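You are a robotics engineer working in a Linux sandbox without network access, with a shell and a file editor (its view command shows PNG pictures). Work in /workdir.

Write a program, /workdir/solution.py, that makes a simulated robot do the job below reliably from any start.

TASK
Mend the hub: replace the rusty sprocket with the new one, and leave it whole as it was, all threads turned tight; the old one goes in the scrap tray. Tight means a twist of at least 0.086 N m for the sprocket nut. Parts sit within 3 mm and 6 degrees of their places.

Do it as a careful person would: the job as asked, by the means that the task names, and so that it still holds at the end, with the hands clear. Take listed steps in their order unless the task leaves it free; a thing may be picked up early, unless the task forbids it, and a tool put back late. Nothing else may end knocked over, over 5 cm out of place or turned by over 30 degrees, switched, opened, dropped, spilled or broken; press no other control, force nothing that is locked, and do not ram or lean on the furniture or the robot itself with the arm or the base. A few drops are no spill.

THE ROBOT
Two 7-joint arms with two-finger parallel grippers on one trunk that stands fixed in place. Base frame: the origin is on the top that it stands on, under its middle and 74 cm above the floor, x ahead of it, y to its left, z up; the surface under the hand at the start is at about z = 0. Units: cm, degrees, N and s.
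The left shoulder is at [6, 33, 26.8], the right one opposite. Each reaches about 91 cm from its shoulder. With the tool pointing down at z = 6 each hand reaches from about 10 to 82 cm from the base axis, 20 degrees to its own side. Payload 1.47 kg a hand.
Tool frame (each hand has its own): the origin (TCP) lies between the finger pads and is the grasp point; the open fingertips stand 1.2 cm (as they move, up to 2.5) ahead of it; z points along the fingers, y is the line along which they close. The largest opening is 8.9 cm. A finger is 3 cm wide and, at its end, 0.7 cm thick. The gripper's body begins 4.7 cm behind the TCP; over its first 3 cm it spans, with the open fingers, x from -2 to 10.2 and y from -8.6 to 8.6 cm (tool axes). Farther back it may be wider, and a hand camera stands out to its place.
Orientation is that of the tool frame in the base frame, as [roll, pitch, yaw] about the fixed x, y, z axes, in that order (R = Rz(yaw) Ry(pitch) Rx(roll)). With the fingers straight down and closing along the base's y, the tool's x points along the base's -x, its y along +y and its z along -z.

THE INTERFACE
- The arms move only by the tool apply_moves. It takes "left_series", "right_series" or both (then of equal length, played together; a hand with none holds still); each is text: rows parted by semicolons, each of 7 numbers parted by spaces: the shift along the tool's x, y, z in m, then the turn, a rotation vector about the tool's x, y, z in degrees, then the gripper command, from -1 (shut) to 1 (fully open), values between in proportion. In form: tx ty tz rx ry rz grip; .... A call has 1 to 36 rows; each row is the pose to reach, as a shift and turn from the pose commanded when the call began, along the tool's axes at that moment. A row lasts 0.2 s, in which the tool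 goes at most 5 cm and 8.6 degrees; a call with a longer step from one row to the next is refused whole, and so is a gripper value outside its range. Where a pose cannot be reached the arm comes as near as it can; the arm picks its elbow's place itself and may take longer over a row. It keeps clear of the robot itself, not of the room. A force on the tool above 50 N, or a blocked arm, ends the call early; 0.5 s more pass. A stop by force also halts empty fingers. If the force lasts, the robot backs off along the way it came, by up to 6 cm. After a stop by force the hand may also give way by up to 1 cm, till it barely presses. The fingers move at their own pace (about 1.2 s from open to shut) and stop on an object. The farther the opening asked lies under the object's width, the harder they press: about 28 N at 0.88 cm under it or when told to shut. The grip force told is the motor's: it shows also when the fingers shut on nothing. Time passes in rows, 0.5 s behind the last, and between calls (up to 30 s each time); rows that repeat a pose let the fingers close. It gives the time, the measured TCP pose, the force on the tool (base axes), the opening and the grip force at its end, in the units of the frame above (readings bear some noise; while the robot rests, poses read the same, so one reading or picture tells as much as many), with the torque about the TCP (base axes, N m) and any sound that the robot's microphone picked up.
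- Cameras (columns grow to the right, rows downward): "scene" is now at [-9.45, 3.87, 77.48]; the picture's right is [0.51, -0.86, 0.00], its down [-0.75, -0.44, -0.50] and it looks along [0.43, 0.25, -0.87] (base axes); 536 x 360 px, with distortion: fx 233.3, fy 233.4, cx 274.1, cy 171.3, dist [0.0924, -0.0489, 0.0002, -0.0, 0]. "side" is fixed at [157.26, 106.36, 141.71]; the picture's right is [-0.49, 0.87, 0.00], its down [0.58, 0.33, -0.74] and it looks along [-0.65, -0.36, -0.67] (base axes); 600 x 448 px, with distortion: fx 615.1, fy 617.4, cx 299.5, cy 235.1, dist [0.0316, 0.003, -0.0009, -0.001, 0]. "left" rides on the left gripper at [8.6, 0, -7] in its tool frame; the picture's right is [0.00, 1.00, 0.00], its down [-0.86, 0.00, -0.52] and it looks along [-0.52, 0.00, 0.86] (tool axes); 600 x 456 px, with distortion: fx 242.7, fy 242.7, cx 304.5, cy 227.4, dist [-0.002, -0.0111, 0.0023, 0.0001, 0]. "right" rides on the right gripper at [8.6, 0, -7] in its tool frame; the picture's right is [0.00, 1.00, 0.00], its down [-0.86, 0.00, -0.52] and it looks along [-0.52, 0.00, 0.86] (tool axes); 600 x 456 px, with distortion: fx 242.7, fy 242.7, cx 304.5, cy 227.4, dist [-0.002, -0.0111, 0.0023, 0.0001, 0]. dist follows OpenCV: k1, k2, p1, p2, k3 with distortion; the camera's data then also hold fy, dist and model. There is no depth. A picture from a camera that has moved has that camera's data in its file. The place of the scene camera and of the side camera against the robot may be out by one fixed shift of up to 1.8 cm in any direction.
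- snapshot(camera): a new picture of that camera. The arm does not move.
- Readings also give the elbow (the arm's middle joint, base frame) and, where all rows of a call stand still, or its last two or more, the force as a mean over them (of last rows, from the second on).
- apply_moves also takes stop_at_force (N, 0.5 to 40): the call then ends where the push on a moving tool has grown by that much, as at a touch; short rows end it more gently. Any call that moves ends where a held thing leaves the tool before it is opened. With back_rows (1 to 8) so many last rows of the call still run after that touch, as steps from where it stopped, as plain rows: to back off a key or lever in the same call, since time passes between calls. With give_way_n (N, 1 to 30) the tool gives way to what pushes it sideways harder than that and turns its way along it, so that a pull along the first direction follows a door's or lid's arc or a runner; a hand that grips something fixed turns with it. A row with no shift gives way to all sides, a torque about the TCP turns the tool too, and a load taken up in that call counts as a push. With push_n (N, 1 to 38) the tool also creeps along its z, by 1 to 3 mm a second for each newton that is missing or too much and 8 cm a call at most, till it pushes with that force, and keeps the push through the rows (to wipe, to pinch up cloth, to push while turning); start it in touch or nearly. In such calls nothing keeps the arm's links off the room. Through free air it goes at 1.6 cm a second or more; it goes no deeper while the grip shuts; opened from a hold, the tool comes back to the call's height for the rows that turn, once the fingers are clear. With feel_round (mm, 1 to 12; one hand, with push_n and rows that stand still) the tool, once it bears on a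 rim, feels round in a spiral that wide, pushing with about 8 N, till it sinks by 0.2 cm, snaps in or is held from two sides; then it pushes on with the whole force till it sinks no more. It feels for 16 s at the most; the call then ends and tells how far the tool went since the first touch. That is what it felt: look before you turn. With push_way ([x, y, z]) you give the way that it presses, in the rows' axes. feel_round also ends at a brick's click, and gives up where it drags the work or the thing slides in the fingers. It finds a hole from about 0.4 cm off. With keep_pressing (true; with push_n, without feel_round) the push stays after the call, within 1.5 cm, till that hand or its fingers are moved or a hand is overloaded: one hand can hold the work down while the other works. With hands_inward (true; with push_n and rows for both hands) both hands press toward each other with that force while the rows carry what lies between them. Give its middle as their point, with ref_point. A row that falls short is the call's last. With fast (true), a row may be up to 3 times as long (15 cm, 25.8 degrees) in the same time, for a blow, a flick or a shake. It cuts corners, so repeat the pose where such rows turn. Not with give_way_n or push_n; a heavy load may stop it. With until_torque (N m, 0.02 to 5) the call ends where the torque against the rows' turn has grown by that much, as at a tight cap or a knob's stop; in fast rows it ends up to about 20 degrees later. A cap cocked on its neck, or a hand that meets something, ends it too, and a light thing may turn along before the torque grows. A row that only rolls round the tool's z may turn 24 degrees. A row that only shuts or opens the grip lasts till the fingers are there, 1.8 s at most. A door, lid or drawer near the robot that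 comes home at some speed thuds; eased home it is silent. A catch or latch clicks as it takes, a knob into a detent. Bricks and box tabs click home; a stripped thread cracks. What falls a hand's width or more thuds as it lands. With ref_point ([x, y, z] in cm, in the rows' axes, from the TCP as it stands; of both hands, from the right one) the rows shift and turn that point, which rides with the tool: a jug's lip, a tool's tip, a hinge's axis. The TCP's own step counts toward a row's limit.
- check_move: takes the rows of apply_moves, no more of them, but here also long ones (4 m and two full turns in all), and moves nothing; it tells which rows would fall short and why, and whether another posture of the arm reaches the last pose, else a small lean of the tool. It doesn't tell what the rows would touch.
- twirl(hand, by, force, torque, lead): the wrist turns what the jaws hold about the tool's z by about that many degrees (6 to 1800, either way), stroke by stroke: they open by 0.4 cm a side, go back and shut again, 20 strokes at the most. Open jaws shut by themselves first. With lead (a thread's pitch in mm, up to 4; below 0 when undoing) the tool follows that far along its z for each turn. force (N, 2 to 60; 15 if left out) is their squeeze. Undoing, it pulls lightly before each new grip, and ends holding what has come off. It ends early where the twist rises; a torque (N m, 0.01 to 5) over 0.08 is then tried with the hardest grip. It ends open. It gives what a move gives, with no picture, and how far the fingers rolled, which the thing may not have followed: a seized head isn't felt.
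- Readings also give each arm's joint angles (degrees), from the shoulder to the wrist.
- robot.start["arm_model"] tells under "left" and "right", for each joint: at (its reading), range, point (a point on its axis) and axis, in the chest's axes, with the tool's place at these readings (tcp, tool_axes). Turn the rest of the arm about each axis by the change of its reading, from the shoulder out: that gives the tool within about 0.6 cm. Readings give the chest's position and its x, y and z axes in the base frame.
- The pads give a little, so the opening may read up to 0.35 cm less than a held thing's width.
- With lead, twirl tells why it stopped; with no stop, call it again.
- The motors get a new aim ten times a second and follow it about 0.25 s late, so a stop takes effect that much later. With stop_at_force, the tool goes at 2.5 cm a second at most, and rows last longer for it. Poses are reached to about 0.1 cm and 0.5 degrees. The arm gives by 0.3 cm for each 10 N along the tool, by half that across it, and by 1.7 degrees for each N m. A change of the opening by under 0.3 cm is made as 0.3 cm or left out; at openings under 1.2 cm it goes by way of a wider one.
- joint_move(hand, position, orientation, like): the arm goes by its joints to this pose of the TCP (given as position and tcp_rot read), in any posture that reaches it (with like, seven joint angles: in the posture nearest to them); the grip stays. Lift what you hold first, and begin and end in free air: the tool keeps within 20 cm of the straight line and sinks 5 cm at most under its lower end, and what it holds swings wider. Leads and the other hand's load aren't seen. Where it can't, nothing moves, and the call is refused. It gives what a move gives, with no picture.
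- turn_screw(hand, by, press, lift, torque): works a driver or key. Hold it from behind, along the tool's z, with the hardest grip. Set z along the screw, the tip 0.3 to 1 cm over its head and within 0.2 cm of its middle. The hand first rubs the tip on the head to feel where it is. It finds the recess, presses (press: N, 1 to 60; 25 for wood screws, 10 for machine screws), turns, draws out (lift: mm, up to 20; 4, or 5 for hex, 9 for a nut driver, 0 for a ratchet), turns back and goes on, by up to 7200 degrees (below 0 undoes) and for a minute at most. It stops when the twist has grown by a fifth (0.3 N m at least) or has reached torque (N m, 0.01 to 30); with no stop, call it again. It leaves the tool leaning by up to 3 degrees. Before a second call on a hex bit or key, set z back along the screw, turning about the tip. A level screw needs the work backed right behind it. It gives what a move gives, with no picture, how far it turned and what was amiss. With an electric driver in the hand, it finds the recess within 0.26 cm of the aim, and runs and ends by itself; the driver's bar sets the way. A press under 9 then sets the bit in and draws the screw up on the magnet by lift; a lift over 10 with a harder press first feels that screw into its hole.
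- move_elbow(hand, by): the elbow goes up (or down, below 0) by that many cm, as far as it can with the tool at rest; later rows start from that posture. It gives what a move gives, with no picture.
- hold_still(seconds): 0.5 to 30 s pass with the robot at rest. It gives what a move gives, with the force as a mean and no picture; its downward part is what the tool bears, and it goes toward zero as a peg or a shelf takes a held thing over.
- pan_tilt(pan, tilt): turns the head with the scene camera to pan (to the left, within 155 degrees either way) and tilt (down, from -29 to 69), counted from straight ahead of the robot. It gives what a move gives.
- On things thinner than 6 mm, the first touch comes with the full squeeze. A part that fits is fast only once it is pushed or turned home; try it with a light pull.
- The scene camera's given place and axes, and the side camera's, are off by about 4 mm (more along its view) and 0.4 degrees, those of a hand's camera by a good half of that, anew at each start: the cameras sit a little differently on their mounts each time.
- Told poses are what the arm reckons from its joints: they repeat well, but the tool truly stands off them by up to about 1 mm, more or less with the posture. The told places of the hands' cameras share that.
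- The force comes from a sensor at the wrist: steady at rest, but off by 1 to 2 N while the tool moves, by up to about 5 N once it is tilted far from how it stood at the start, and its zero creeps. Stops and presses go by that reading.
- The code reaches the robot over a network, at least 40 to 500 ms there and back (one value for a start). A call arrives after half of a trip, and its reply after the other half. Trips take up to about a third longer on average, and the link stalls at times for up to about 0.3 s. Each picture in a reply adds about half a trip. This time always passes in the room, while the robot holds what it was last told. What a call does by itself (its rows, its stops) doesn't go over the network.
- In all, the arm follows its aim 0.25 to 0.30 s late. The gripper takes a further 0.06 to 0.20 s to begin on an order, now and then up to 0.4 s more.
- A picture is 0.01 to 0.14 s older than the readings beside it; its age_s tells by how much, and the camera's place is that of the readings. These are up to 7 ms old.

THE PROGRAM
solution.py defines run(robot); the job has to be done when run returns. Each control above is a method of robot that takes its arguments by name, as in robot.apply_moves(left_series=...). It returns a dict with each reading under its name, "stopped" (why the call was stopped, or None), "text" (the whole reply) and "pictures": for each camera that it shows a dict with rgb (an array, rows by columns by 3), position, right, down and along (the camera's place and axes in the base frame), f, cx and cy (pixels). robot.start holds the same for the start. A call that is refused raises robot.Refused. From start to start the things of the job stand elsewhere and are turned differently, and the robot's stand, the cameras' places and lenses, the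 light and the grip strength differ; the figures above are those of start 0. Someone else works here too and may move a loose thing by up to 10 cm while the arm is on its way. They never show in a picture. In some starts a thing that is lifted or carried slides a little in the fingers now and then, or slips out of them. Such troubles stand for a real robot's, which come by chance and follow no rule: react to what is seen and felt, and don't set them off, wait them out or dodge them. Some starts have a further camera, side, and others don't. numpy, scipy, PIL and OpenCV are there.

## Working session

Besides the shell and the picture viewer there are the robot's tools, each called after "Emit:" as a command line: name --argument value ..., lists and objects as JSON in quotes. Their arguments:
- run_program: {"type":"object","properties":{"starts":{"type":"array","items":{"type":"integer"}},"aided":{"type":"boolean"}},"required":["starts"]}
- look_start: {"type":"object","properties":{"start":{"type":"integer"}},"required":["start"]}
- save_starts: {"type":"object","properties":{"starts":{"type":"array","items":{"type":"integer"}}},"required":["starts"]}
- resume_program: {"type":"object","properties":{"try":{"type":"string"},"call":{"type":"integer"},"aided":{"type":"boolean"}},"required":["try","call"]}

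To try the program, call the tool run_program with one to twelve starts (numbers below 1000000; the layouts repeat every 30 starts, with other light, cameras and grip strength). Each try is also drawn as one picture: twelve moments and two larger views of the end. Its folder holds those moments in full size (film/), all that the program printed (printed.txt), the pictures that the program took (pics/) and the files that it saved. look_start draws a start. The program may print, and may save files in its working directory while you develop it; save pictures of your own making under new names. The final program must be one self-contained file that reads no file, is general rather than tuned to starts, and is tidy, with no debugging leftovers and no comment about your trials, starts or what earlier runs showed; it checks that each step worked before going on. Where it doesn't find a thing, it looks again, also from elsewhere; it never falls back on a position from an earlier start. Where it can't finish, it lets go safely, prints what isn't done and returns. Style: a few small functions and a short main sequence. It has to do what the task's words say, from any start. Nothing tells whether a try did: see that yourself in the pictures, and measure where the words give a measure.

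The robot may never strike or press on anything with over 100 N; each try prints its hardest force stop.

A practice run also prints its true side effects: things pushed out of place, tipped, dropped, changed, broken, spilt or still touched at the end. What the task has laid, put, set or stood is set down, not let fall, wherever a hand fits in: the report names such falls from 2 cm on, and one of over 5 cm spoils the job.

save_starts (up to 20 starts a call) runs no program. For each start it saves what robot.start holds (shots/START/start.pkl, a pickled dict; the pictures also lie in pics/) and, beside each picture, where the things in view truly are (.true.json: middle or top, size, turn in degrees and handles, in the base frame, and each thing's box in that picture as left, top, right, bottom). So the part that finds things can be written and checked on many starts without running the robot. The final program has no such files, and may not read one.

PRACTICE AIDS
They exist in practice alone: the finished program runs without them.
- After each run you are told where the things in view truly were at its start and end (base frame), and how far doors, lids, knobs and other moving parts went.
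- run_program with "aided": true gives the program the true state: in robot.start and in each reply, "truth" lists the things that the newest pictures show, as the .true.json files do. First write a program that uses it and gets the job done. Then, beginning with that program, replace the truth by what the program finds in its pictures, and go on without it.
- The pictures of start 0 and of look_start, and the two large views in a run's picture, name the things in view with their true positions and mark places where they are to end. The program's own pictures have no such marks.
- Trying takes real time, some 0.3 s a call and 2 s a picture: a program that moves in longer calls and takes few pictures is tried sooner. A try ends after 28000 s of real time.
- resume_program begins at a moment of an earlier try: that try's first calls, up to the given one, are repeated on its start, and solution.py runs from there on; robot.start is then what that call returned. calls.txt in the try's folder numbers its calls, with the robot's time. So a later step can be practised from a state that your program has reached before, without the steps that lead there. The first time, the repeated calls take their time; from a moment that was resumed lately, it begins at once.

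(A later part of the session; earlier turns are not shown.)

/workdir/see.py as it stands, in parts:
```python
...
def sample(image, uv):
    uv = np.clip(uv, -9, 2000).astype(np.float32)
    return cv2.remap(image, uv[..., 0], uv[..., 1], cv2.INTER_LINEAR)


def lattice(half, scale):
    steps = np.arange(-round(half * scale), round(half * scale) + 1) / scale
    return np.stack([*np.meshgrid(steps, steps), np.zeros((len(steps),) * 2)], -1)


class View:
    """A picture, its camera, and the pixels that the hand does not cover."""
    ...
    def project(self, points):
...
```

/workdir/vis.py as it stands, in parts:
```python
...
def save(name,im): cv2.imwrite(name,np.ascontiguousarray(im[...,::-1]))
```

Emit:
run_program --starts '[0,2,15,6]' --aided true

```text
start 0: the program ran to its end; ended at 1105 s after 512 calls; force stops 0; side effects: none; picture: runs/014_start0/film.png
truly, at the start (base frame, cm): new sprocket middle [17.6, 13.2, 2.0], turned -136.0 degrees; sprocket nut middle [30.8, 28.3, 10.0], turned -135.0 degrees; sprocket nut middle [35.3, 32.8, 10.0], turned -135.0 degrees; sprocket nut middle [30.8, 37.3, 10.0], turned -135.0 degrees; sprocket nut middle [26.3, 32.8, 10.0], turned -135.0 degrees; rusty sprocket middle [30.8, 32.8, 9.2], turned -135.0 degrees; scrap top [47.9, 53.2, 0.4], turned -134.0 degrees; scrap tray middle [47.9, 53.2, 1.8], turned -134.0 degrees; sprocket rest middle [17.6, 13.2, 0.8], turned -136.0 degrees; leaflet middle [60.7, 9.4, 13.3], turned -129.0 degrees
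truly, at the end (base frame, cm): new sprocket middle [30.9, 32.8, 9.2], turned -135.0 degrees; sprocket nut middle [30.8, 28.3, 10.0], turned -168.0 degrees; sprocket nut middle [35.8, 11.8, 0.5], turned 45.0 degrees; sprocket nut middle [30.8, 37.3, 10.0], turned 91.0 degrees; sprocket nut middle [28.9, 3.8, 0.5], turned 30.0 degrees; rusty sprocket middle [47.4, 53.4, 0.8], turned -45.0 degrees; scrap top [47.9, 53.2, 0.4], turned -134.0 degrees; sprocket rest middle [17.6, 13.2, 0.8], turned -136.0 degrees; leaflet middle [60.7, 9.4, 13.3], turned -129.0 degrees
873 c358 NUT SLID [-0.00 -0.04 1.80] [-0.05 0.03 1.80]
914 c386 NUT SLID [0.02 0.01 1.80] [-0.07 0.02 1.80]
956 c414 NUT SLID [-0.01 -0.03 1.80] [-0.08 0.04 1.80]
996 c441 NUT SLID [0.03 -0.04 1.80] [-0.10 0.03 1.80]
1036 c468 NUT SLID [-0.03 0.01 1.80] [-0.14 0.04 1.80]
1083 c499 NUT SLID [0.01 -0.02 1.80] [-0.08 -0.02 1.80]
Not done: a nut does not go on its stud
t 1105 real 1425

start 2: the program ran to its end; ended at 521 s after 233 calls; force stops 0; side effects: rs scrap is still touched; rs worn was dropped, not set down; picture: runs/014_start2/film.png
truly, at the start (base frame, cm): new sprocket middle [48.4, -38.9, 2.0], turned -85.0 degrees; sprocket nut middle [35.3, -32.8, 10.0], turned -45.0 degrees; sprocket nut middle [30.8, -28.3, 10.0], turned -45.0 degrees; sprocket nut middle [26.3, -32.8, 10.0], turned -45.0 degrees; sprocket nut middle [30.8, -37.3, 10.0], turned -45.0 degrees; rusty sprocket middle [30.8, -32.8, 9.2], turned -45.0 degrees; scrap top [21.1, -6.4, 0.4], turned -48.0 degrees; leaflet middle [58.2, -10.2, 13.3], turned -48.0 degrees; sprocket rest middle [48.4, -38.9, 0.8], turned -85.0 degrees; scrap tray middle [21.1, -6.4, 1.8], turned -48.0 degrees
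truly, at the end (base frame, cm): new sprocket middle [48.4, -38.9, 2.0], turned -85.0 degrees; sprocket nut middle [34.7, -55.7, 0.5], turned -165.0 degrees; sprocket nut middle [39.8, -55.8, 0.5], turned 75.0 degrees; sprocket nut middle [41.9, -60.7, 0.5], turned -165.0 degrees; sprocket nut middle [42.6, -53.9, 0.5], turned -147.0 degrees; rusty sprocket middle [21.5, -10.7, 2.9], turned -46.0 degrees; scrap top [18.8, -3.9, 0.4], turned -48.0 degrees; scrap tray middle [18.8, -3.9, 1.8], turned -48.0 degrees; leaflet middle [58.2, -10.2, 13.3], turned -48.0 degrees
244 c97 NUT LOST on the way to the bench [44.35 -56.12 15.97]
469 c190 OLD not picked
483 c201 OLD not picked
501 c214 OFF AIM [22.47 -9.70 16.35] [22.48 -9.67 16.00 -135.16 0.00 0.00 0.00] -135.10 [73.00 -35.10 -18.20 158.00 -12.20 56.00 19.80] stopped in row 8 (right hand): the held thing left the tool; the
501 c214 OLD LOST
503 c217 OFF AIM [22.48 -9.68 16.35] [22.48 -9.67 16.00 -135.16 0.00 0.00 8.30] -135.00 [73.00 -35.00 -18.10 157.90 -12.20 56.00 19.80] head pan, tilt: [-17.3, 61.3]
504 c218 OFF AIM [22.44 -9.72 18.34] [22.47 -9.70 18.00 -125.26 0.00 0.00 8.30] -125.30 [74.70 -37.30 -19.00 155.60 -12.90 60.40 11.10] head pan, tilt: [-17.3, 61.3]
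505 c220 OFF AIM [23.43 -13.03 18.34] [23.46 -12.97 18.00 -137.96 -0.00 0.00 8.30] -138.00 [68.00 -42.60 -18.20 158.70 -13.40 62.60 18.50] head pan, tilt: [-17.3, 61.3]
508 c223 OFF AIM [23.44 -12.91 7.13] [23.46 -12.93 6.76 -138.04 -0.00 0.00 8.30] -137.90 [68.40 -24.80 -23.70 168.80 -16.50 34.90 18.20] head pan, tilt: [-17.3, 61.3]
510 c225 OFF AIM [23.47 -12.91 5.75] [23.46 -12.95 5.39 -138.04 -0.00 0.00 8.30] -137.90 [68.70 -21.20 -24.30 169.40 -16.30 30.70 17.80] head pan, tilt: [-17.3, 61.3]
512 c226 OFF AIM [23.39 -12.95 5.78] [23.43 -12.97 5.40 -138.04 -0.00 0.00 8.30] -137.90 [68.40 -21.40 -23.90 169.50 -16.10 30.80 17.80] head pan, tilt: [-17.3, 61.3]
513 c227 OFF AIM [23.46 -12.92 5.73] [23.48 -12.95 5.38 -138.04 -0.00 0.00 8.30] -137.90 [68.20 -21.10 -23.70 169.50 -15.80 30.50 17.50] head pan, tilt: [-17.3, 61.3]
515 c228 OFF AIM [23.44 -12.93 4.58] [23.48 -12.95 4.26 -138.04 -0.00 0.00 8.30] -137.90 [68.70 -17.90 -24.20 169.80 -15.30 27.00 17.10] head pan, tilt: [-17.3, 61.3]
517 c229 OFF AIM [23.49 -12.98 4.61] [23.48 -12.95 4.26 -138.04 -0.00 0.00 0.00] -138.00 [68.40 -17.80 -23.80 169.60 -15.70 27.40 17.60] head pan, tilt: [-17.3, 61.3]
517 c229 OLD not picked
517 c230 MOVED scrap tray (21.10 -6.40 1.80) (18.80 -3.90 1.80)
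Not done: the rusty sprocket is not in the tray
519 c232 OFF AIM [23.48 -12.98 4.61] [23.48 -12.95 4.26 -138.04 -0.00 0.00 2.30] -138.00 [68.40 -17.80 -23.70 169.60 -15.80 27.40 17.80] head pan, tilt: [-17.3, 61.3]
521 c233 OFF AIM [23.43 -13.07 28.31] [23.48 -12.95 28.00 -138.04 -0.00 0.00 2.30] -138.00 [68.50 -45.30 -14.40 144.00 -10.00 80.10 18.00] head pan, tilt: [-17.3, 61.3]
t 521 real 662

start 15: the program ran to its end; ended at 944 s after 432 calls; force stops 1, the hardest at 50 N; side effects: none; picture: runs/014_start15/film.png
truly, at the start (base frame, cm): new sprocket middle [16.4, 19.2, 2.0], turned -119.0 degrees; sprocket nut middle [30.8, 28.3, 10.0], turned -135.0 degrees; sprocket nut middle [35.3, 32.8, 10.0], turned -135.0 degrees; sprocket nut middle [30.8, 37.3, 10.0], turned -135.0 degrees; sprocket nut middle [26.3, 32.8, 10.0], turned -135.0 degrees; rusty sprocket middle [30.8, 32.8, 9.2], turned -135.0 degrees; scrap top [46.5, 52.1, 0.4], turned -156.0 degrees; leaflet middle [60.9, 7.6, 13.3], turned -132.0 degrees; scrap tray middle [46.5, 52.1, 1.8], turned -156.0 degrees
truly, at the end (base frame, cm): new sprocket middle [30.9, 32.8, 9.2], turned -135.0 degrees; sprocket nut middle [21.9, 1.8, 0.5], turned -75.0 degrees; sprocket nut middle [36.8, 0.8, 0.5], turned 38.0 degrees; sprocket nut middle [29.8, 7.7, 0.5], turned 39.0 degrees; rusty sprocket middle [46.4, 51.8, 0.8], turned -45.0 degrees; scrap top [46.5, 52.1, 0.4], turned -156.0 degrees; sprocket rest middle [16.6, 19.3, 0.8], turned -119.0 degrees; leaflet middle [60.9, 7.6, 13.3], turned -132.0 degrees
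600 c220 OFF AIM [16.53 19.09 4.30] [16.47 19.04 3.60 -209.20 5.23 3.93 8.30] 151.10 [37.60 -37.70 24.90 181.00 22.60 43.10 10.00] head pan, tilt: [59.6, 56.3]
602 c221 OFF AIM [16.77 18.68 4.88] [16.53 19.09 4.30 -209.20 5.23 3.93 0.00] 150.90 [37.80 -39.20 24.60 180.50 22.40 44.20 10.10] head pan, tilt: [59.6, 56.3]
602 c221 NEW not picked
608 c225 OFF AIM [16.28 19.54 17.38] [16.55 19.11 18.00 -232.78 0.00 0.00 8.30] 127.30 [41.00 -71.30 10.60 172.10 10.20 78.90 -10.20] head pan, tilt: [59.6, 56.3]
626 c236 OFF AIM [18.18 21.73 4.08] [18.10 21.73 3.63 -206.71 5.86 6.29 8.30] 153.40 [28.10 -37.10 23.80 181.00 20.80 44.60 3.40] head pan, tilt: [59.6, 56.3]
628 c237 OFF AIM [18.09 21.69 3.99] [18.10 21.73 3.63 -206.71 5.86 6.29 0.00] 153.50 [28.30 -37.20 23.50 181.30 21.20 44.30 3.20] stopped in row 1 (left hand): the force on the tool passed its limit a
628 c237 NEW not picked
628 c238 MOVED sprocket rest (16.50 19.20 0.80) (16.80 20.10 0.80)
631 c240 OFF AIM [18.14 21.61 4.13] [18.10 21.73 3.63 -206.71 5.86 6.29 8.30] 153.70 [28.20 -37.30 23.30 181.00 21.10 44.60 3.20] stops so far: 1, the hardest at 50 N
652 c253 OFF AIM [18.79 22.83 4.24] [18.77 22.81 3.67 -206.46 5.61 7.04 8.30] 153.80 [23.40 -38.30 23.80 181.20 21.40 46.00 -1.40] stops so far: 1, the hardest at 50 N
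655 c254 NEW not picked
742 c309 NUT SLID [0.98 -0.26 1.80] [1.94 -0.37 1.80]
786 c336 NUT SLID [0.94 -0.29 1.80] [1.83 0.26 1.80]
795 c341 NUT LOST on the way to the bench [29.93 7.73 16.03]
824 c361 NUT SLID [0.99 -0.29 1.80] [1.97 -0.41 1.81]
876 c392 NUT SLID [0.93 0.24 1.80] [1.84 0.25 1.80]
919 c419 NUT SLID [1.01 -0.30 1.80] [2.04 -0.38 1.81]
Not done: a nut does not go on its stud
t 943 real 1191

start 6: the program ran to its end; ended at 632 s after 301 calls; force stops 0; side effects: none; picture: runs/014_start6/film.png
truly, at the start (base frame, cm): new sprocket middle [27.2, 2.7, 2.0], turned 156.0 degrees; sprocket nut middle [35.4, -23.7, 10.0], turned 135.0 degrees; sprocket nut middle [39.9, -28.2, 10.0], turned 135.0 degrees; sprocket nut middle [44.4, -23.7, 10.0], turned 135.0 degrees; sprocket nut middle [39.9, -19.2, 10.0], turned 135.0 degrees; rusty sprocket middle [39.9, -23.7, 9.2], turned 135.0 degrees; scrap top [58.3, -37.6, 0.4], turned 134.0 degrees; leaflet middle [28.5, -53.9, 13.3], turned 129.0 degrees; sprocket rest middle [27.2, 2.7, 0.8], turned 156.0 degrees; scrap tray middle [58.3, -37.6, 1.8], turned 134.0 degrees
truly, at the end (base frame, cm): new sprocket middle [39.9, -23.7, 9.2], turned 135.0 degrees; sprocket nut middle [15.0, -10.9, 0.5], turned -105.0 degrees; sprocket nut middle [25.0, -9.8, 0.5], turned 75.0 degrees; sprocket nut middle [18.0, -6.8, 0.5], turned -45.0 degrees; sprocket nut middle [40.8, -20.1, 10.0], turned 89.0 degrees; rusty sprocket middle [58.0, -37.7, 0.8], turned 45.0 degrees; scrap top [58.3, -37.6, 0.4], turned 134.0 degrees; scrap tray middle [58.3, -37.6, 1.8], turned 134.0 degrees; sprocket rest middle [27.2, 2.7, 0.8], turned 156.0 degrees; leaflet middle [27.0, -54.8, 13.3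], turned 134.0 degrees
365 c144 NUT LOST on the way to the bench [15.00 -10.80 16.03]
498 c201 OFF AIM [58.44 -37.92 15.69] [58.41 -37.81 16.00 -225.08 -0.00 0.00 0.00] 135.10 [-125.30 -36.40 108.30 107.80 38.50 65.20 13.50] stops so far: 1
500 c203 MOVED leaflet (28.50 -53.90 13.30) (27.30 -54.60 13.30)
580 c263 NUT SLID [1.08 -0.00 1.80] [1.16 -0.06 1.81]
626 c298 OFF AIM [40.88 -20.13 13.20] [41.01 -19.76 13.16 -56.06 0.00 0.00 0.00] -56.10 [16.60 -10.20 3.60 145.00 1.10 45.70 -104.50] stopped in row 3 (right hand): the torque grew by the amount asked
629 c299 OFF AIM [40.95 -20.06 13.06] [41.01 -19.76 13.01 -38.01 0.00 0.00 0.00] -38.30 [18.30 -10.00 2.10 145.00 0.50 45.20 -121.80] stops so far: 1
Not done: there is no nut between the fingers
630 c300 OFF AIM [40.93 -20.17 13.06] [41.01 -19.76 13.01 -38.01 0.00 0.00 2.30] -38.30 [18.20 -9.80 1.80 144.70 0.80 45.70 -122.30] stops so far: 1
631 c301 OFF AIM [41.07 -20.15 28.08] [41.01 -19.76 28.00 -38.01 0.00 0.00 2.30] -38.30 [18.50 -19.70 1.30 127.80 0.70 72.50 -122.30] stops so far: 1
t 631 real 821
```

```bash
cd /workdir; grep -v "^   \|settle\|undo \| on [0-9]" runs/014_start0/log.txt | cut -c1-170 | head -90
```

```text
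38 c23 hub 0.86 [30.87 32.80 9.50] 44.87 [-0.15 -0.37 -0.09 -0.23 -0.03 0.08] (((30.80 32.80 9.20) -135.00 0))
38 c23 tray (0.93 [47.87 53.30 2.50] 45) (((47.90 53.20 0.40) -134.00 None)) new (0.70 [17.87 13.47 2.30] 42) (((17.60 13.20 2.00) -136.00 0))
 38 c23 spot [30.87 8.80 0.00] 7.39 13.00 24.00 34.70
 38 c23 spot [53.87 34.80 0.00] 7.19 12.00 23.09 47.90
 38 c23 spot [28.87 3.80 0.00] 7.59 12.79 29.07 37.09
 38 c23 spot [35.87 11.80 0.00] 10.59 10.79 21.59 36.63
 67 c35 flats {0: 1.32, 30: 1.32, 15: 1.2}
 149 c58 off after 10 1.20 [-0.10 0.10 -0.20]
  158 c63 in hand [0.05 -0.02 1.80]
  163 c65 set down at [30.89 8.76 2.79]
 191 c79 flats {0: 1.32, 30: 1.32, 15: 1.41, -15: 1.2}
 263 c99 off after 9 1.20 [-0.20 -0.40 -0.40]
  270 c103 in hand [-0.09 0.05 1.80]
  275 c105 set down at [53.84 34.82 2.70]
 308 c121 flats {0: 1.32, 30: 1.32, 15: 1.41, -15: 1.2}
 379 c141 off after 9 1.20 [-0.30 0.30 -0.30]
  389 c146 in hand [-0.11 0.00 1.80]
  393 c148 set down at [28.86 3.79 2.72]
 422 c162 flats {0: 1.32, 30: 1.32, 15: 1.41, -15: 1.2}
 495 c182 off after 9 1.20 [-0.30 0.40 -0.40]
  504 c187 in hand [-0.04 0.00 1.80]
  509 c189 set down at [35.85 11.78 2.72]
  517 c195 locate 0.66 0.88 [30.83 32.80 9.45] 0.39
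  520 c197 locate 0.70 0.84 [30.83 32.79 9.52] 0.89
 534 c204 gripped 7.41 [1.30 0.20 0.20]
 543 c209 tray 0.91 [47.37 53.30 2.50]
  543 c210 held 0 0.90 [0.05 0.05 1.12] 4.59
  543 c210 level [-0.50 0.02 -4.29] [3.31 -3.17 0.00] 0
  545 c212 held 0 0.90 [0.02 0.06 1.12] 0.18
  545 c212 level [-0.00 0.03 -0.03] [0.18 0.01 -0.00] 0
 551 c213 in tray at [47.22 53.29 2.24]
  553 c216 locate 0.75 1.00 [47.39 53.39 0.99] 0.81
553 c216 old [47.39 53.39 0.99] (((47.40 53.40 0.80) -45.00 0))
  560 c220 locate 0.58 1.00 [17.60 13.21 2.34] 0.44
  562 c222 locate 0.67 0.99 [17.58 13.19 2.33] 0.20
 568 c225 gripped 7.41 [0.60 1.50 1.40]
  575 c229 held 0 0.93 [0.03 0.01 1.14] 0.21
  575 c229 level [0.01 -0.03 -2.99] [-0.21 0.02 0.00] 0.02
  577 c231 held 0 0.89 [0.01 0.02 1.08] 0.41
  577 c231 level [0.04 0.03 -0.08] [-0.40 -0.09 0.00] 0.04
  580 c233 held 0 0.90 [-0.01 0.01 1.11] 0.07
  580 c233 level [0.01 0.03 -0.03] [0.07 -0.02 0.00] 0.01
588 c235 new down by 2.32 [0.00 0.00]
  591 c238 locate 0.62 0.95 [30.90 32.80 9.53] 0.32
591 c238 new ([0.03 -0.01 0.03] 0.32) (((30.90 32.80 9.20) -135.00 0))
 599 c244 nut 0.96 [30.94 8.73 1.00] 42
 614 c254 picked [0.09 0.01 1.80] 1.20
 633 c263 nut down [0.00 0.00] 13.07
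 707 c283 snug 9 -7.82 0.01 1.20
 718 c291 nut 1.03 [53.84 34.80 1.00] 42
 726 c297 picked [0.09 0.04 1.80] 1.20
 741 c305 nut down [0.00 0.00] 13.50
 747 c308 nut down [0.10 0.00] 13.59
 760 c314 nut down [0.00 0.10] 13.16
 837 c334 snug 9 -7.22 0.02 1.20
 849 c343 nut 1.04 [28.84 3.78 1.00] 42
 864 c353 picked [-0.00 -0.04 1.80] 1.20
873 c358 NUT SLID [-0.00 -0.04 1.80] [-0.05 0.03 1.80]
873 c360    T new sprocket (30.90 32.80 9.20) -135.00 0
873 c360    T sprocket nut (30.80 28.30 10.00) -168.00 0
873 c360    T sprocket nut (35.80 11.80 0.50) 45.00 0
873 c360    T sprocket nut (30.80 37.30 10.00) 91.00 0
873 c360    T sprocket nut (26.30 32.80 12.70) -151.00 0
873 c360    T rusty sprocket (47.40 53.40 0.80) -45.00 0
873 c360    T sprocket rest (17.60 13.20 0.80) -136.00 0
  883 c365 in hand [-0.01 0.02 1.80]
  888 c367 set down at [28.84 3.79 2.79]
 895 c374 nut 1.05 [28.84 3.80 1.00] 30
 904 c381 picked [0.02 0.01 1.80] 1.20
914 c386 NUT SLID [0.02 0.01 1.80] [-0.07 0.02 1.80]
914 c388    T new sprocket (30.90 32.80 9.20) -135.00 0
914 c388    T sprocket nut (30.80 28.30 10.00) -168.00 0
914 c388    T sprocket nut (35.80 11.80 0.50) 45.00 0
914 c388    T sprocket nut (30.80 37.30 10.00) 91.00 0
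914 c388    T sprocket nut (26.30 32.80 12.70) -151.00 0
914 c388    T rusty sprocket (47.40 53.40 0.80) -45.00 0
914 c388    T sprocket rest (17.60 13.20 0.80) -136.00 0
  924 c393 in hand [0.05 -0.03 1.80]
  929 c395 set down at [28.90 3.74 2.79]
 936 c402 nut 1.02 [28.89 3.75 1.00] 30
 946 c409 picked [-0.01 -0.03 1.80] 1.20
956 c414 NUT SLID [-0.01 -0.03 1.80] [-0.08 0.04 1.80]
956 c416    T new sprocket (30.90 32.80 9.20) -135.00 0
956 c416    T sprocket nut (30.80 28.30 10.00) -168.00 0
956 c416    T sprocket nut (35.80 11.80 0.50) 45.00 0
956 c416    T sprocket nut (30.80 37.30 10.00) 91.00 0
956 c416    T sprocket nut (26.40 32.70 12.70) -151.00 0
956 c416    T rusty sprocket (47.40 53.40 0.80) -45.00 0
956 c416    T sprocket rest (17.60 13.20 0.80) -136.00 0
  966 c421 in hand [0.01 -0.02 1.80]
```

```bash
cd /workdir; grep -v "settle\|undo \| on [0-9]\|OFF AIM" runs/014_start2/log.txt | cut -c1-190 | head -90; sed -n 94,100p runs/014_start2/calls.txt | cut -c1-200
```

```text
35 c23 hub 0.87 [30.77 -32.78 9.50] 44.95 [-0.12 0.07 0.01 0.02 0.05 0.01] (((30.80 -32.80 9.20) -45.00 0))
35 c23 tray (0.89 [21.27 -6.28 2.50] 40) (((21.10 -6.40 0.40) -48.00 None)) new (0.68 [48.10 -38.78 2.30] 6) (((48.40 -38.90 2.00) -85.00 0))
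 35 c23 spot [39.77 -55.78 0.00] 9.99 14.39 24.70 40.73
 35 c23 spot [44.77 -56.78 0.00] 9.20 18.20 27.78 45.48
 35 c23 spot [41.77 -60.78 0.00] 13.79 14.00 30.08 45.29
 35 c23 spot [34.77 -55.78 0.00] 12.59 12.59 23.35 36.69
 63 c36 flats {0: 1.32, 30: 1.32, 15: 1.4, -15: 1.2}
   113 c50 stopped stopped in row 3 (right hand): the force on the tool changed by as muc [30.82 -28.31 12.83]
   122 c53 stopped stopped in row 3 (right hand): the force on the tool changed by as muc [30.81 -28.34 12.95]
   130 c56 stopped stopped in row 3 (right hand): the force on the tool changed by as muc [30.80 -28.33 13.03]
 141 c59 off after 10 1.20 [0.50 0.20 -0.10]
   147 c63 face 0.35
  147 c63 in hand [0.86 -0.28 1.80]
   152 c65 stopped stopped in row 11 (right hand): the force on the tool changed by as mu [39.76 -55.81 2.79]
  152 c65 set down at [39.76 -55.81 2.79]
 171 c75 flats {0: 1.32, 30: 1.32, 15: 1.2}
   220 c89 stopped stopped in row 3 (right hand): the force on the tool changed by as muc [30.84 -37.31 12.91]
   229 c92 stopped stopped in row 3 (right hand): the force on the tool changed by as muc [30.82 -37.33 12.99]
 239 c95 off after 9 1.20 [0.40 0.20 -0.80]
244 c97 stopped stopped in row 15 (right hand): the held thing left the tool; the comm [44.35 -56.12 15.97]
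244 c97 NUT LOST on the way to the bench [44.35 -56.12 15.97]
244 c99    T new sprocket (48.40 -38.90 2.00) -85.00 0
244 c99    T sprocket nut (35.30 -32.80 10.00) -45.00 0
244 c99    T sprocket nut (39.80 -55.80 0.50) 75.00 0
244 c99    T sprocket nut (26.30 -32.80 10.00) -45.00 0
244 c99    T sprocket nut (42.60 -53.90 0.50) -147.00 0
244 c99    T rusty sprocket (30.80 -32.80 9.20) -45.00 0
244 c99    T sprocket rest (48.40 -38.90 0.80) -85.00 0
 266 c110 flats {0: 1.32, 30: 1.32, 15: 1.4, -15: 1.2}
   315 c124 stopped stopped in row 4 (right hand): the force on the tool changed by as muc [26.33 -32.80 12.95]
   324 c127 stopped stopped in row 3 (right hand): the force on the tool changed by as muc [26.32 -32.85 12.96]
 334 c130 off after 9 1.20 [0.50 0.00 -0.60]
   341 c134 face 0.33
  341 c134 in hand [0.91 -0.29 1.80]
   345 c136 stopped stopped in row 9 (right hand): the force on the tool changed by as muc [41.85 -60.70 2.77]
  345 c136 set down at [41.85 -60.70 2.77]
 367 c148 flats {0: 1.32, 30: 1.32, 15: 1.4, -15: 1.2}
   417 c162 stopped stopped in row 3 (right hand): the force on the tool changed by as muc [35.35 -32.80 12.97]
   425 c165 stopped stopped in row 3 (right hand): the force on the tool changed by as muc [35.33 -32.79 12.97]
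 435 c168 off after 9 1.20 [0.50 -0.30 -0.90]
   442 c172 face 0.29
  442 c172 in hand [0.85 -0.30 1.80]
   446 c174 stopped stopped in row 9 (right hand): the force on the tool changed by as muc [34.72 -55.74 2.81]
  446 c174 set down at [34.72 -55.74 2.81]
  453 c180 locate 0.65 0.91 [30.77 -32.80 9.46] 0.62
  456 c182 locate 0.71 0.91 [30.75 -32.81 9.48] 0.65
 468 c189 gripped 7.40 [3.10 -1.20 -0.50]
   469 c190 stopped stopped in row 6 (right hand): the force on the tool changed by as muc [30.78 -32.82 11.94]
469 c190 OLD not picked
469 c192    T new sprocket (48.40 -38.90 2.00) -85.00 0
469 c192    T sprocket nut (34.70 -55.70 0.50) -165.00 0
469 c192    T sprocket nut (39.80 -55.80 0.50) 75.00 0
469 c192    T sprocket nut (41.90 -60.70 0.50) -165.00 0
469 c192    T sprocket nut (42.60 -53.90 0.50) -147.00 0
469 c192    T rusty sprocket (30.80 -32.80 10.30) -45.00 8
469 c192    T sprocket rest (48.40 -38.90 0.80) -85.00 0
  474 c195 locate 0.58 0.88 [30.79 -32.74 10.41] 8.43
  476 c197 locate 0.69 0.83 [30.79 -32.76 10.46] 8.23
 482 c200 gripped 7.40 [3.20 -1.30 -0.50]
   483 c201 stopped stopped in row 3 (right hand): the force on the tool changed by as muc [30.76 -32.81 11.56]
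483 c201 OLD not picked
483 c203    T new sprocket (48.40 -38.90 2.00) -85.00 0
483 c203    T sprocket nut (34.70 -55.70 0.50) -165.00 0
483 c203    T sprocket nut (39.80 -55.80 0.50) 75.00 0
483 c203    T sprocket nut (41.90 -60.70 0.50) -165.00 0
483 c203    T sprocket nut (42.60 -53.90 0.50) -147.00 0
483 c203    T rusty sprocket (30.80 -32.80 9.90) -45.00 2
483 c203    T sprocket rest (48.40 -38.90 0.80) -85.00 0
  486 c206 locate 0.65 0.89 [30.76 -32.78 9.49] 0.44
  489 c208 locate 0.71 0.91 [30.76 -32.82 9.49] 0.84
 494 c211 gripped 7.40 [-0.10 0.40 -0.10]
501 c214 stopped stopped in row 8 (right hand): the held thing left the tool; the comma [22.47 -9.70 16.35]
501 c214 OLD LOST
501 c216    T new sprocket (48.40 -38.90 2.00) -85.00 0
501 c216    T sprocket nut (34.70 -55.70 0.50) -165.00 0
501 c216    T sprocket nut (39.80 -55.80 0.50) 75.00 0
501 c216    T sprocket nut (41.90 -60.70 0.50) -165.00 0
501 c216    T sprocket nut (42.60 -53.90 0.50) -147.00 0
501 c216    T rusty sprocket (23.60 -13.00 2.80) -48.00 16
501 c216    T sprocket rest (48.40 -38.90 0.80) -85.00 0
  504 c219 locate 0.58 0.97 [23.46 -12.97 3.08] 16.24
  507 c222 locate 0.57 0.90 [23.46 -12.93 3.16] 15.66
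  508 c224 locate 0.60 0.84 [23.44 -12.93 3.16] 15.92
 517 c229 gripped 1.27 [2.90 -3.60 1.60]
517 c229 OLD not picked
517 c230 MOVED scrap tray (21.10 -6.40 1.80) (18.80 -3.90 1.80)
517 c231    T new sprocket (48.40 -38.90 2.00) -85.00 0
517 c231    T sprocket nut (34.70 -55.70 0.50) -165.00 0
517 c231    T sprocket nut (39.80 -55.80 0.50) 75.00 0
517 c231    T rusty sprocket (21.50 -10.70 2.90) -46.00 16
94 236.8 s apply_moves
95 239.7 s apply_moves
96 240.6 s apply_moves
97 244.1 s apply_moves
98 244.2 s snapshot
99 244.2 s snapshot
100 245.5 s apply_moves
```

```bash
cd /workdir; ls runs/014_start2/pics | head -8; cat > ld.py <<'E'
import pickle,glob,json,cv2,numpy as np
def load(run):
    L,saved=pickle.load(open(f'runs/{run}/looks.pkl','rb'))
    side=L[0]['side']; files=[f for f in sorted(glob.glob(f'runs/{run}/pics/*_{side}.png')) if not f.split('/')[-1].startswith('000')]
    assert len(files)==len(L),(len(files),len(L))
    for l,f in zip(L,files):
        j=json.load(open(f[:-4]+'.json')); l['file']=f; l['pic']={k:(np.array(v) if isinstance(v,list) else v) for k,v in j.items()}
    return L,saved
def pic(l):
    p=dict(l['pic']); p['rgb']=cv2.imread(l['file'])[...,::-1].copy(); return p
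E
cat runs/014_start2/pics/005*.json; python -c "
from ld import *
L,_=load('014_start2'); print(L[3]['pic'],L[3]['who'])
import pickle; d=pickle.load(open('shots/0/start.pkl','rb')); print(d['arm_model']['left'])"
```

```text
000_left.json
000_left.png
000_right.json
000_right.png
000_scene.json
000_scene.png
000_side.json
000_side.png
{'position': array([ 23.86, -26.87,  41.94]), 'right': array([ 0.7065,  0.7077, -0.0016]), 'down': array([ 0.6058, -0.6036,  0.5185]), 'along': array([ 0.3659, -0.3672, -0.8551]), 'f': 242.7, 'cx': 304.5, 'cy': 227.4, 'fy': 242.7, 'dist': array([-0.002 , -0.0111,  0.0023,  0.0001,  0.    ]), 'model': 'radial', 'age_s': 0.11} ['run', 'run', 'survey', 'look']
{'at': [-43.92, -22.61, 9.73, 125.02, 3.82, 77.31, 144.28], 'range': [[-175.0, 175.0], [-116.0, 118.0], [-175.0, 175.0], [-3.0, 181.0], [-175.0, 175.0], [-95.0, 178.0], [-175.0, 175.0]], 'point': [[6.0, 33.0, 0.0], [6.0, 33.0, 0.0], [-2.11, 25.19, 27.05], [1.94, 27.86, 29.04], [30.73, 47.97, 29.07], [30.73, 47.97, 29.07], [36.9, 52.41, 19.37]], 'axis': [[0.0, 0.0, -1.0], [-0.6937, 0.7203, 0.0], [0.2769, 0.2667, -0.9232], [-0.5714, 0.8181, 0.0649], [-0.7916, -0.5703, 0.2194], [-0.5845, 0.8114, -0.0001], [-0.0002, 0.0, 1.0]], 'slides': [False, False, False, False, False, False, False], 'tcp': [36.91, 52.41, 4.39], 'tool_axes': [[-1.0, -0.0008, -0.0002], [-0.0008, 1.0, 0.0], [0.0002, 0.0, -1.0]]}cat: 'runs/014_start2/pics/005*.json': No such file or directory
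```

View /workdir/runs/014_start6/film.png

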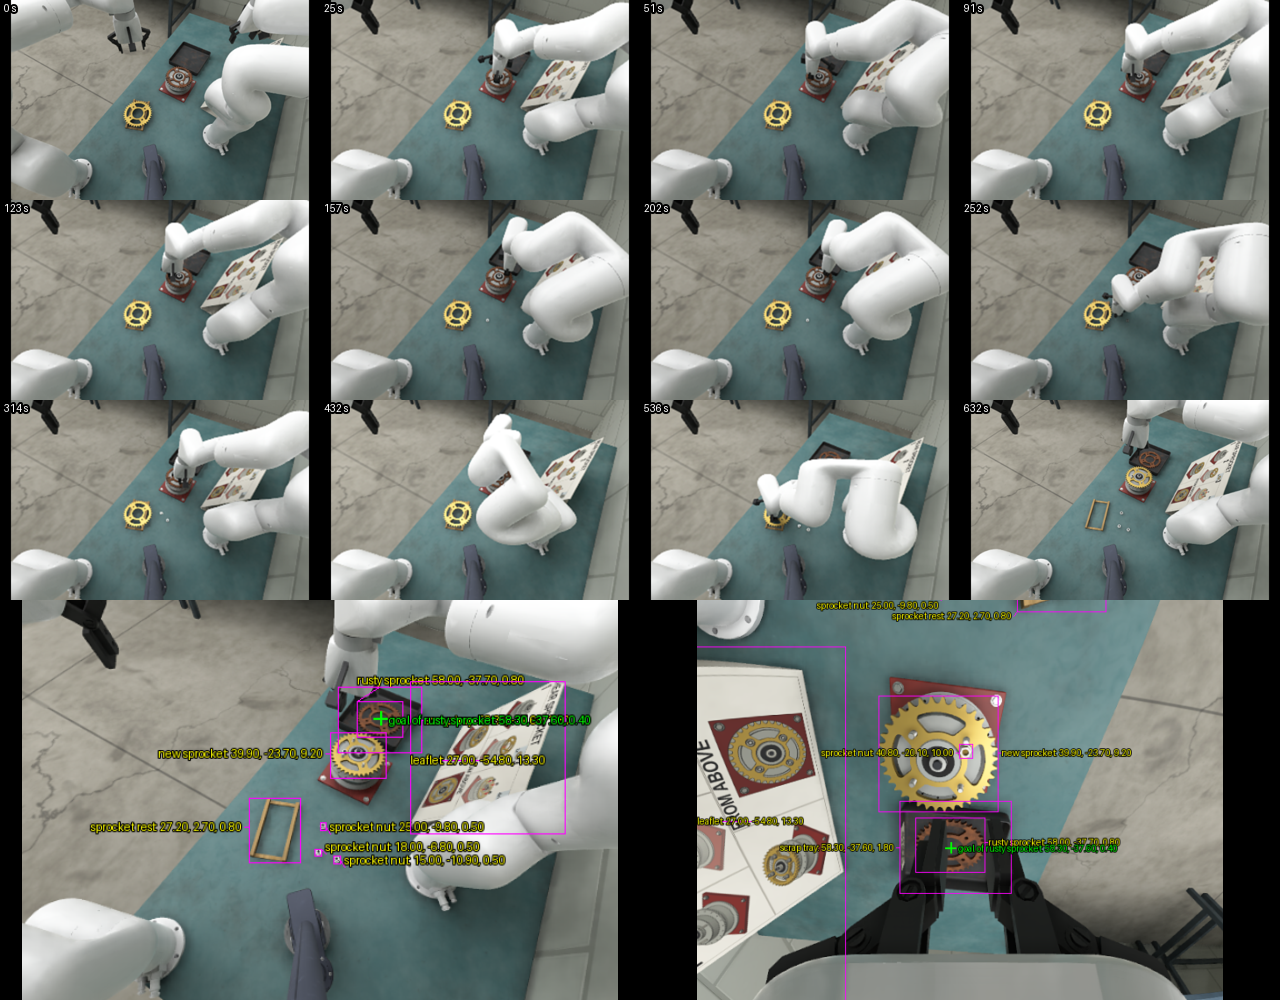

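```bash
cd /workdir; cat > v3.py <<'E'
from ld import *
from see import *
import vis
ims=[]
for run in ('014_start0','014_start2','014_start6','014_start15'):
    L,_=load(run); H=[l for l in L if 'nut_in_hand' in l['who']]; row=[]
    for l in (H[:1]+H[3:])[:7]:
        p=pic(l); v=View(p,l['err'])
        pts=l['tcp']+(lattice(1.6,75)[...,[1,0,2]]*[-1,1,1]+[0,0,1.8])@l['R'].T
        im=sample(p['rgb'],v.project(pts)); im=np.clip(im*1.6,0,255).astype(np.uint8); im[120,::3]=im[::3,120]=(255,0,0); row.append(im)
    while len(row)<7: row.append(row[0]*0)
    ims.append(np.hstack(row))
vis.save('pics/m0.png',np.vstack(ims))
E
python v3.py; grep -n " on [0-9]" runs/014_start0/log.txt | head -11 | cut -c1-100;  sed -n '/picked/,$p' runs/014_start0/log.txt | grep "settle\|nut down\|picked" | head -32 | cut -c1-80
```

```text
144:  636 c264 on 0 1.20 [-3.50 2.40 3.90] 0.00
145:  645 c266 on 1 1.20 [-2.20 3.50 0.90] -0.01
147:  654 c269 on 2 1.20 [-1.90 3.40 0.50] 0.00
148:  662 c271 on 3 1.20 [-2.40 3.40 1.00] 0.00
149:  670 c273 on 4 1.20 [-1.00 3.20 -0.10] -0.02
150:  678 c275 on 5 1.20 [-2.20 3.70 0.70] 0.00
151:  686 c277 on 6 1.20 [-1.10 3.30 0.70] -0.01
152:  694 c279 on 7 1.20 [-1.60 3.30 1.00] -0.02
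153:  702 c281 on 8 1.20 [-2.10 4.10 0.70] 0.02
155:  707 c283 on 9 1.20 [0.70 0.00 -0.50] 0.01
181:  763 c315 on 0 1.20 [1.60 2.60 1.60] -0.03
 614 c254 picked [0.09 0.01 1.80] 1.20
  623 c259 settle [0.06 -0.01 -1.04]
  625 c260 settle [-0.01 -0.04 0.06]
  627 c261 settle [-0.04 0.03 0.00]
  629 c262 settle [0.00 -0.02 -0.03]
 633 c263 nut down [0.00 0.00] 13.07
  720 c292 settle [0.00 0.12 -1.04]
  721 c293 settle [0.00 0.00 0.02]
 726 c297 picked [0.09 0.04 1.80] 1.20
  733 c301 settle [0.07 -0.07 -1.09]
  735 c302 settle [-0.05 -0.01 0.05]
  737 c303 settle [0.06 0.00 -0.00]
  739 c304 settle [-0.01 0.00 0.01]
 741 c305 nut down [0.00 0.00] 13.50
  741 c305 settle [0.05 -0.02 0.50]
  743 c306 settle [0.03 0.02 0.01]
  745 c307 settle [0.01 0.02 -0.07]
 747 c308 nut down [0.10 0.00] 13.59
  747 c308 settle [-0.11 0.10 0.41]
  749 c309 settle [-0.02 -0.05 0.01]
  751 c310 settle [0.05 0.02 0.03]
  753 c311 settle [-0.01 0.03 -0.07]
  754 c312 settle [-0.04 -0.08 0.08]
 760 c314 nut down [0.00 0.10] 13.16
  850 c344 settle [-0.02 -0.02 -1.04]
  852 c345 settle [-0.03 0.03 0.00]
  854 c346 settle [0.02 -0.02 -0.05]
  856 c347 settle [0.05 -0.00 0.07]
  857 c348 settle [0.00 0.04 0.03]
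 864 c353 picked [-0.00 -0.04 1.80] 1.20
  896 c375 settle [0.01 0.03 -1.07]
  898 c376 settle [-0.04 -0.01 0.04]
```

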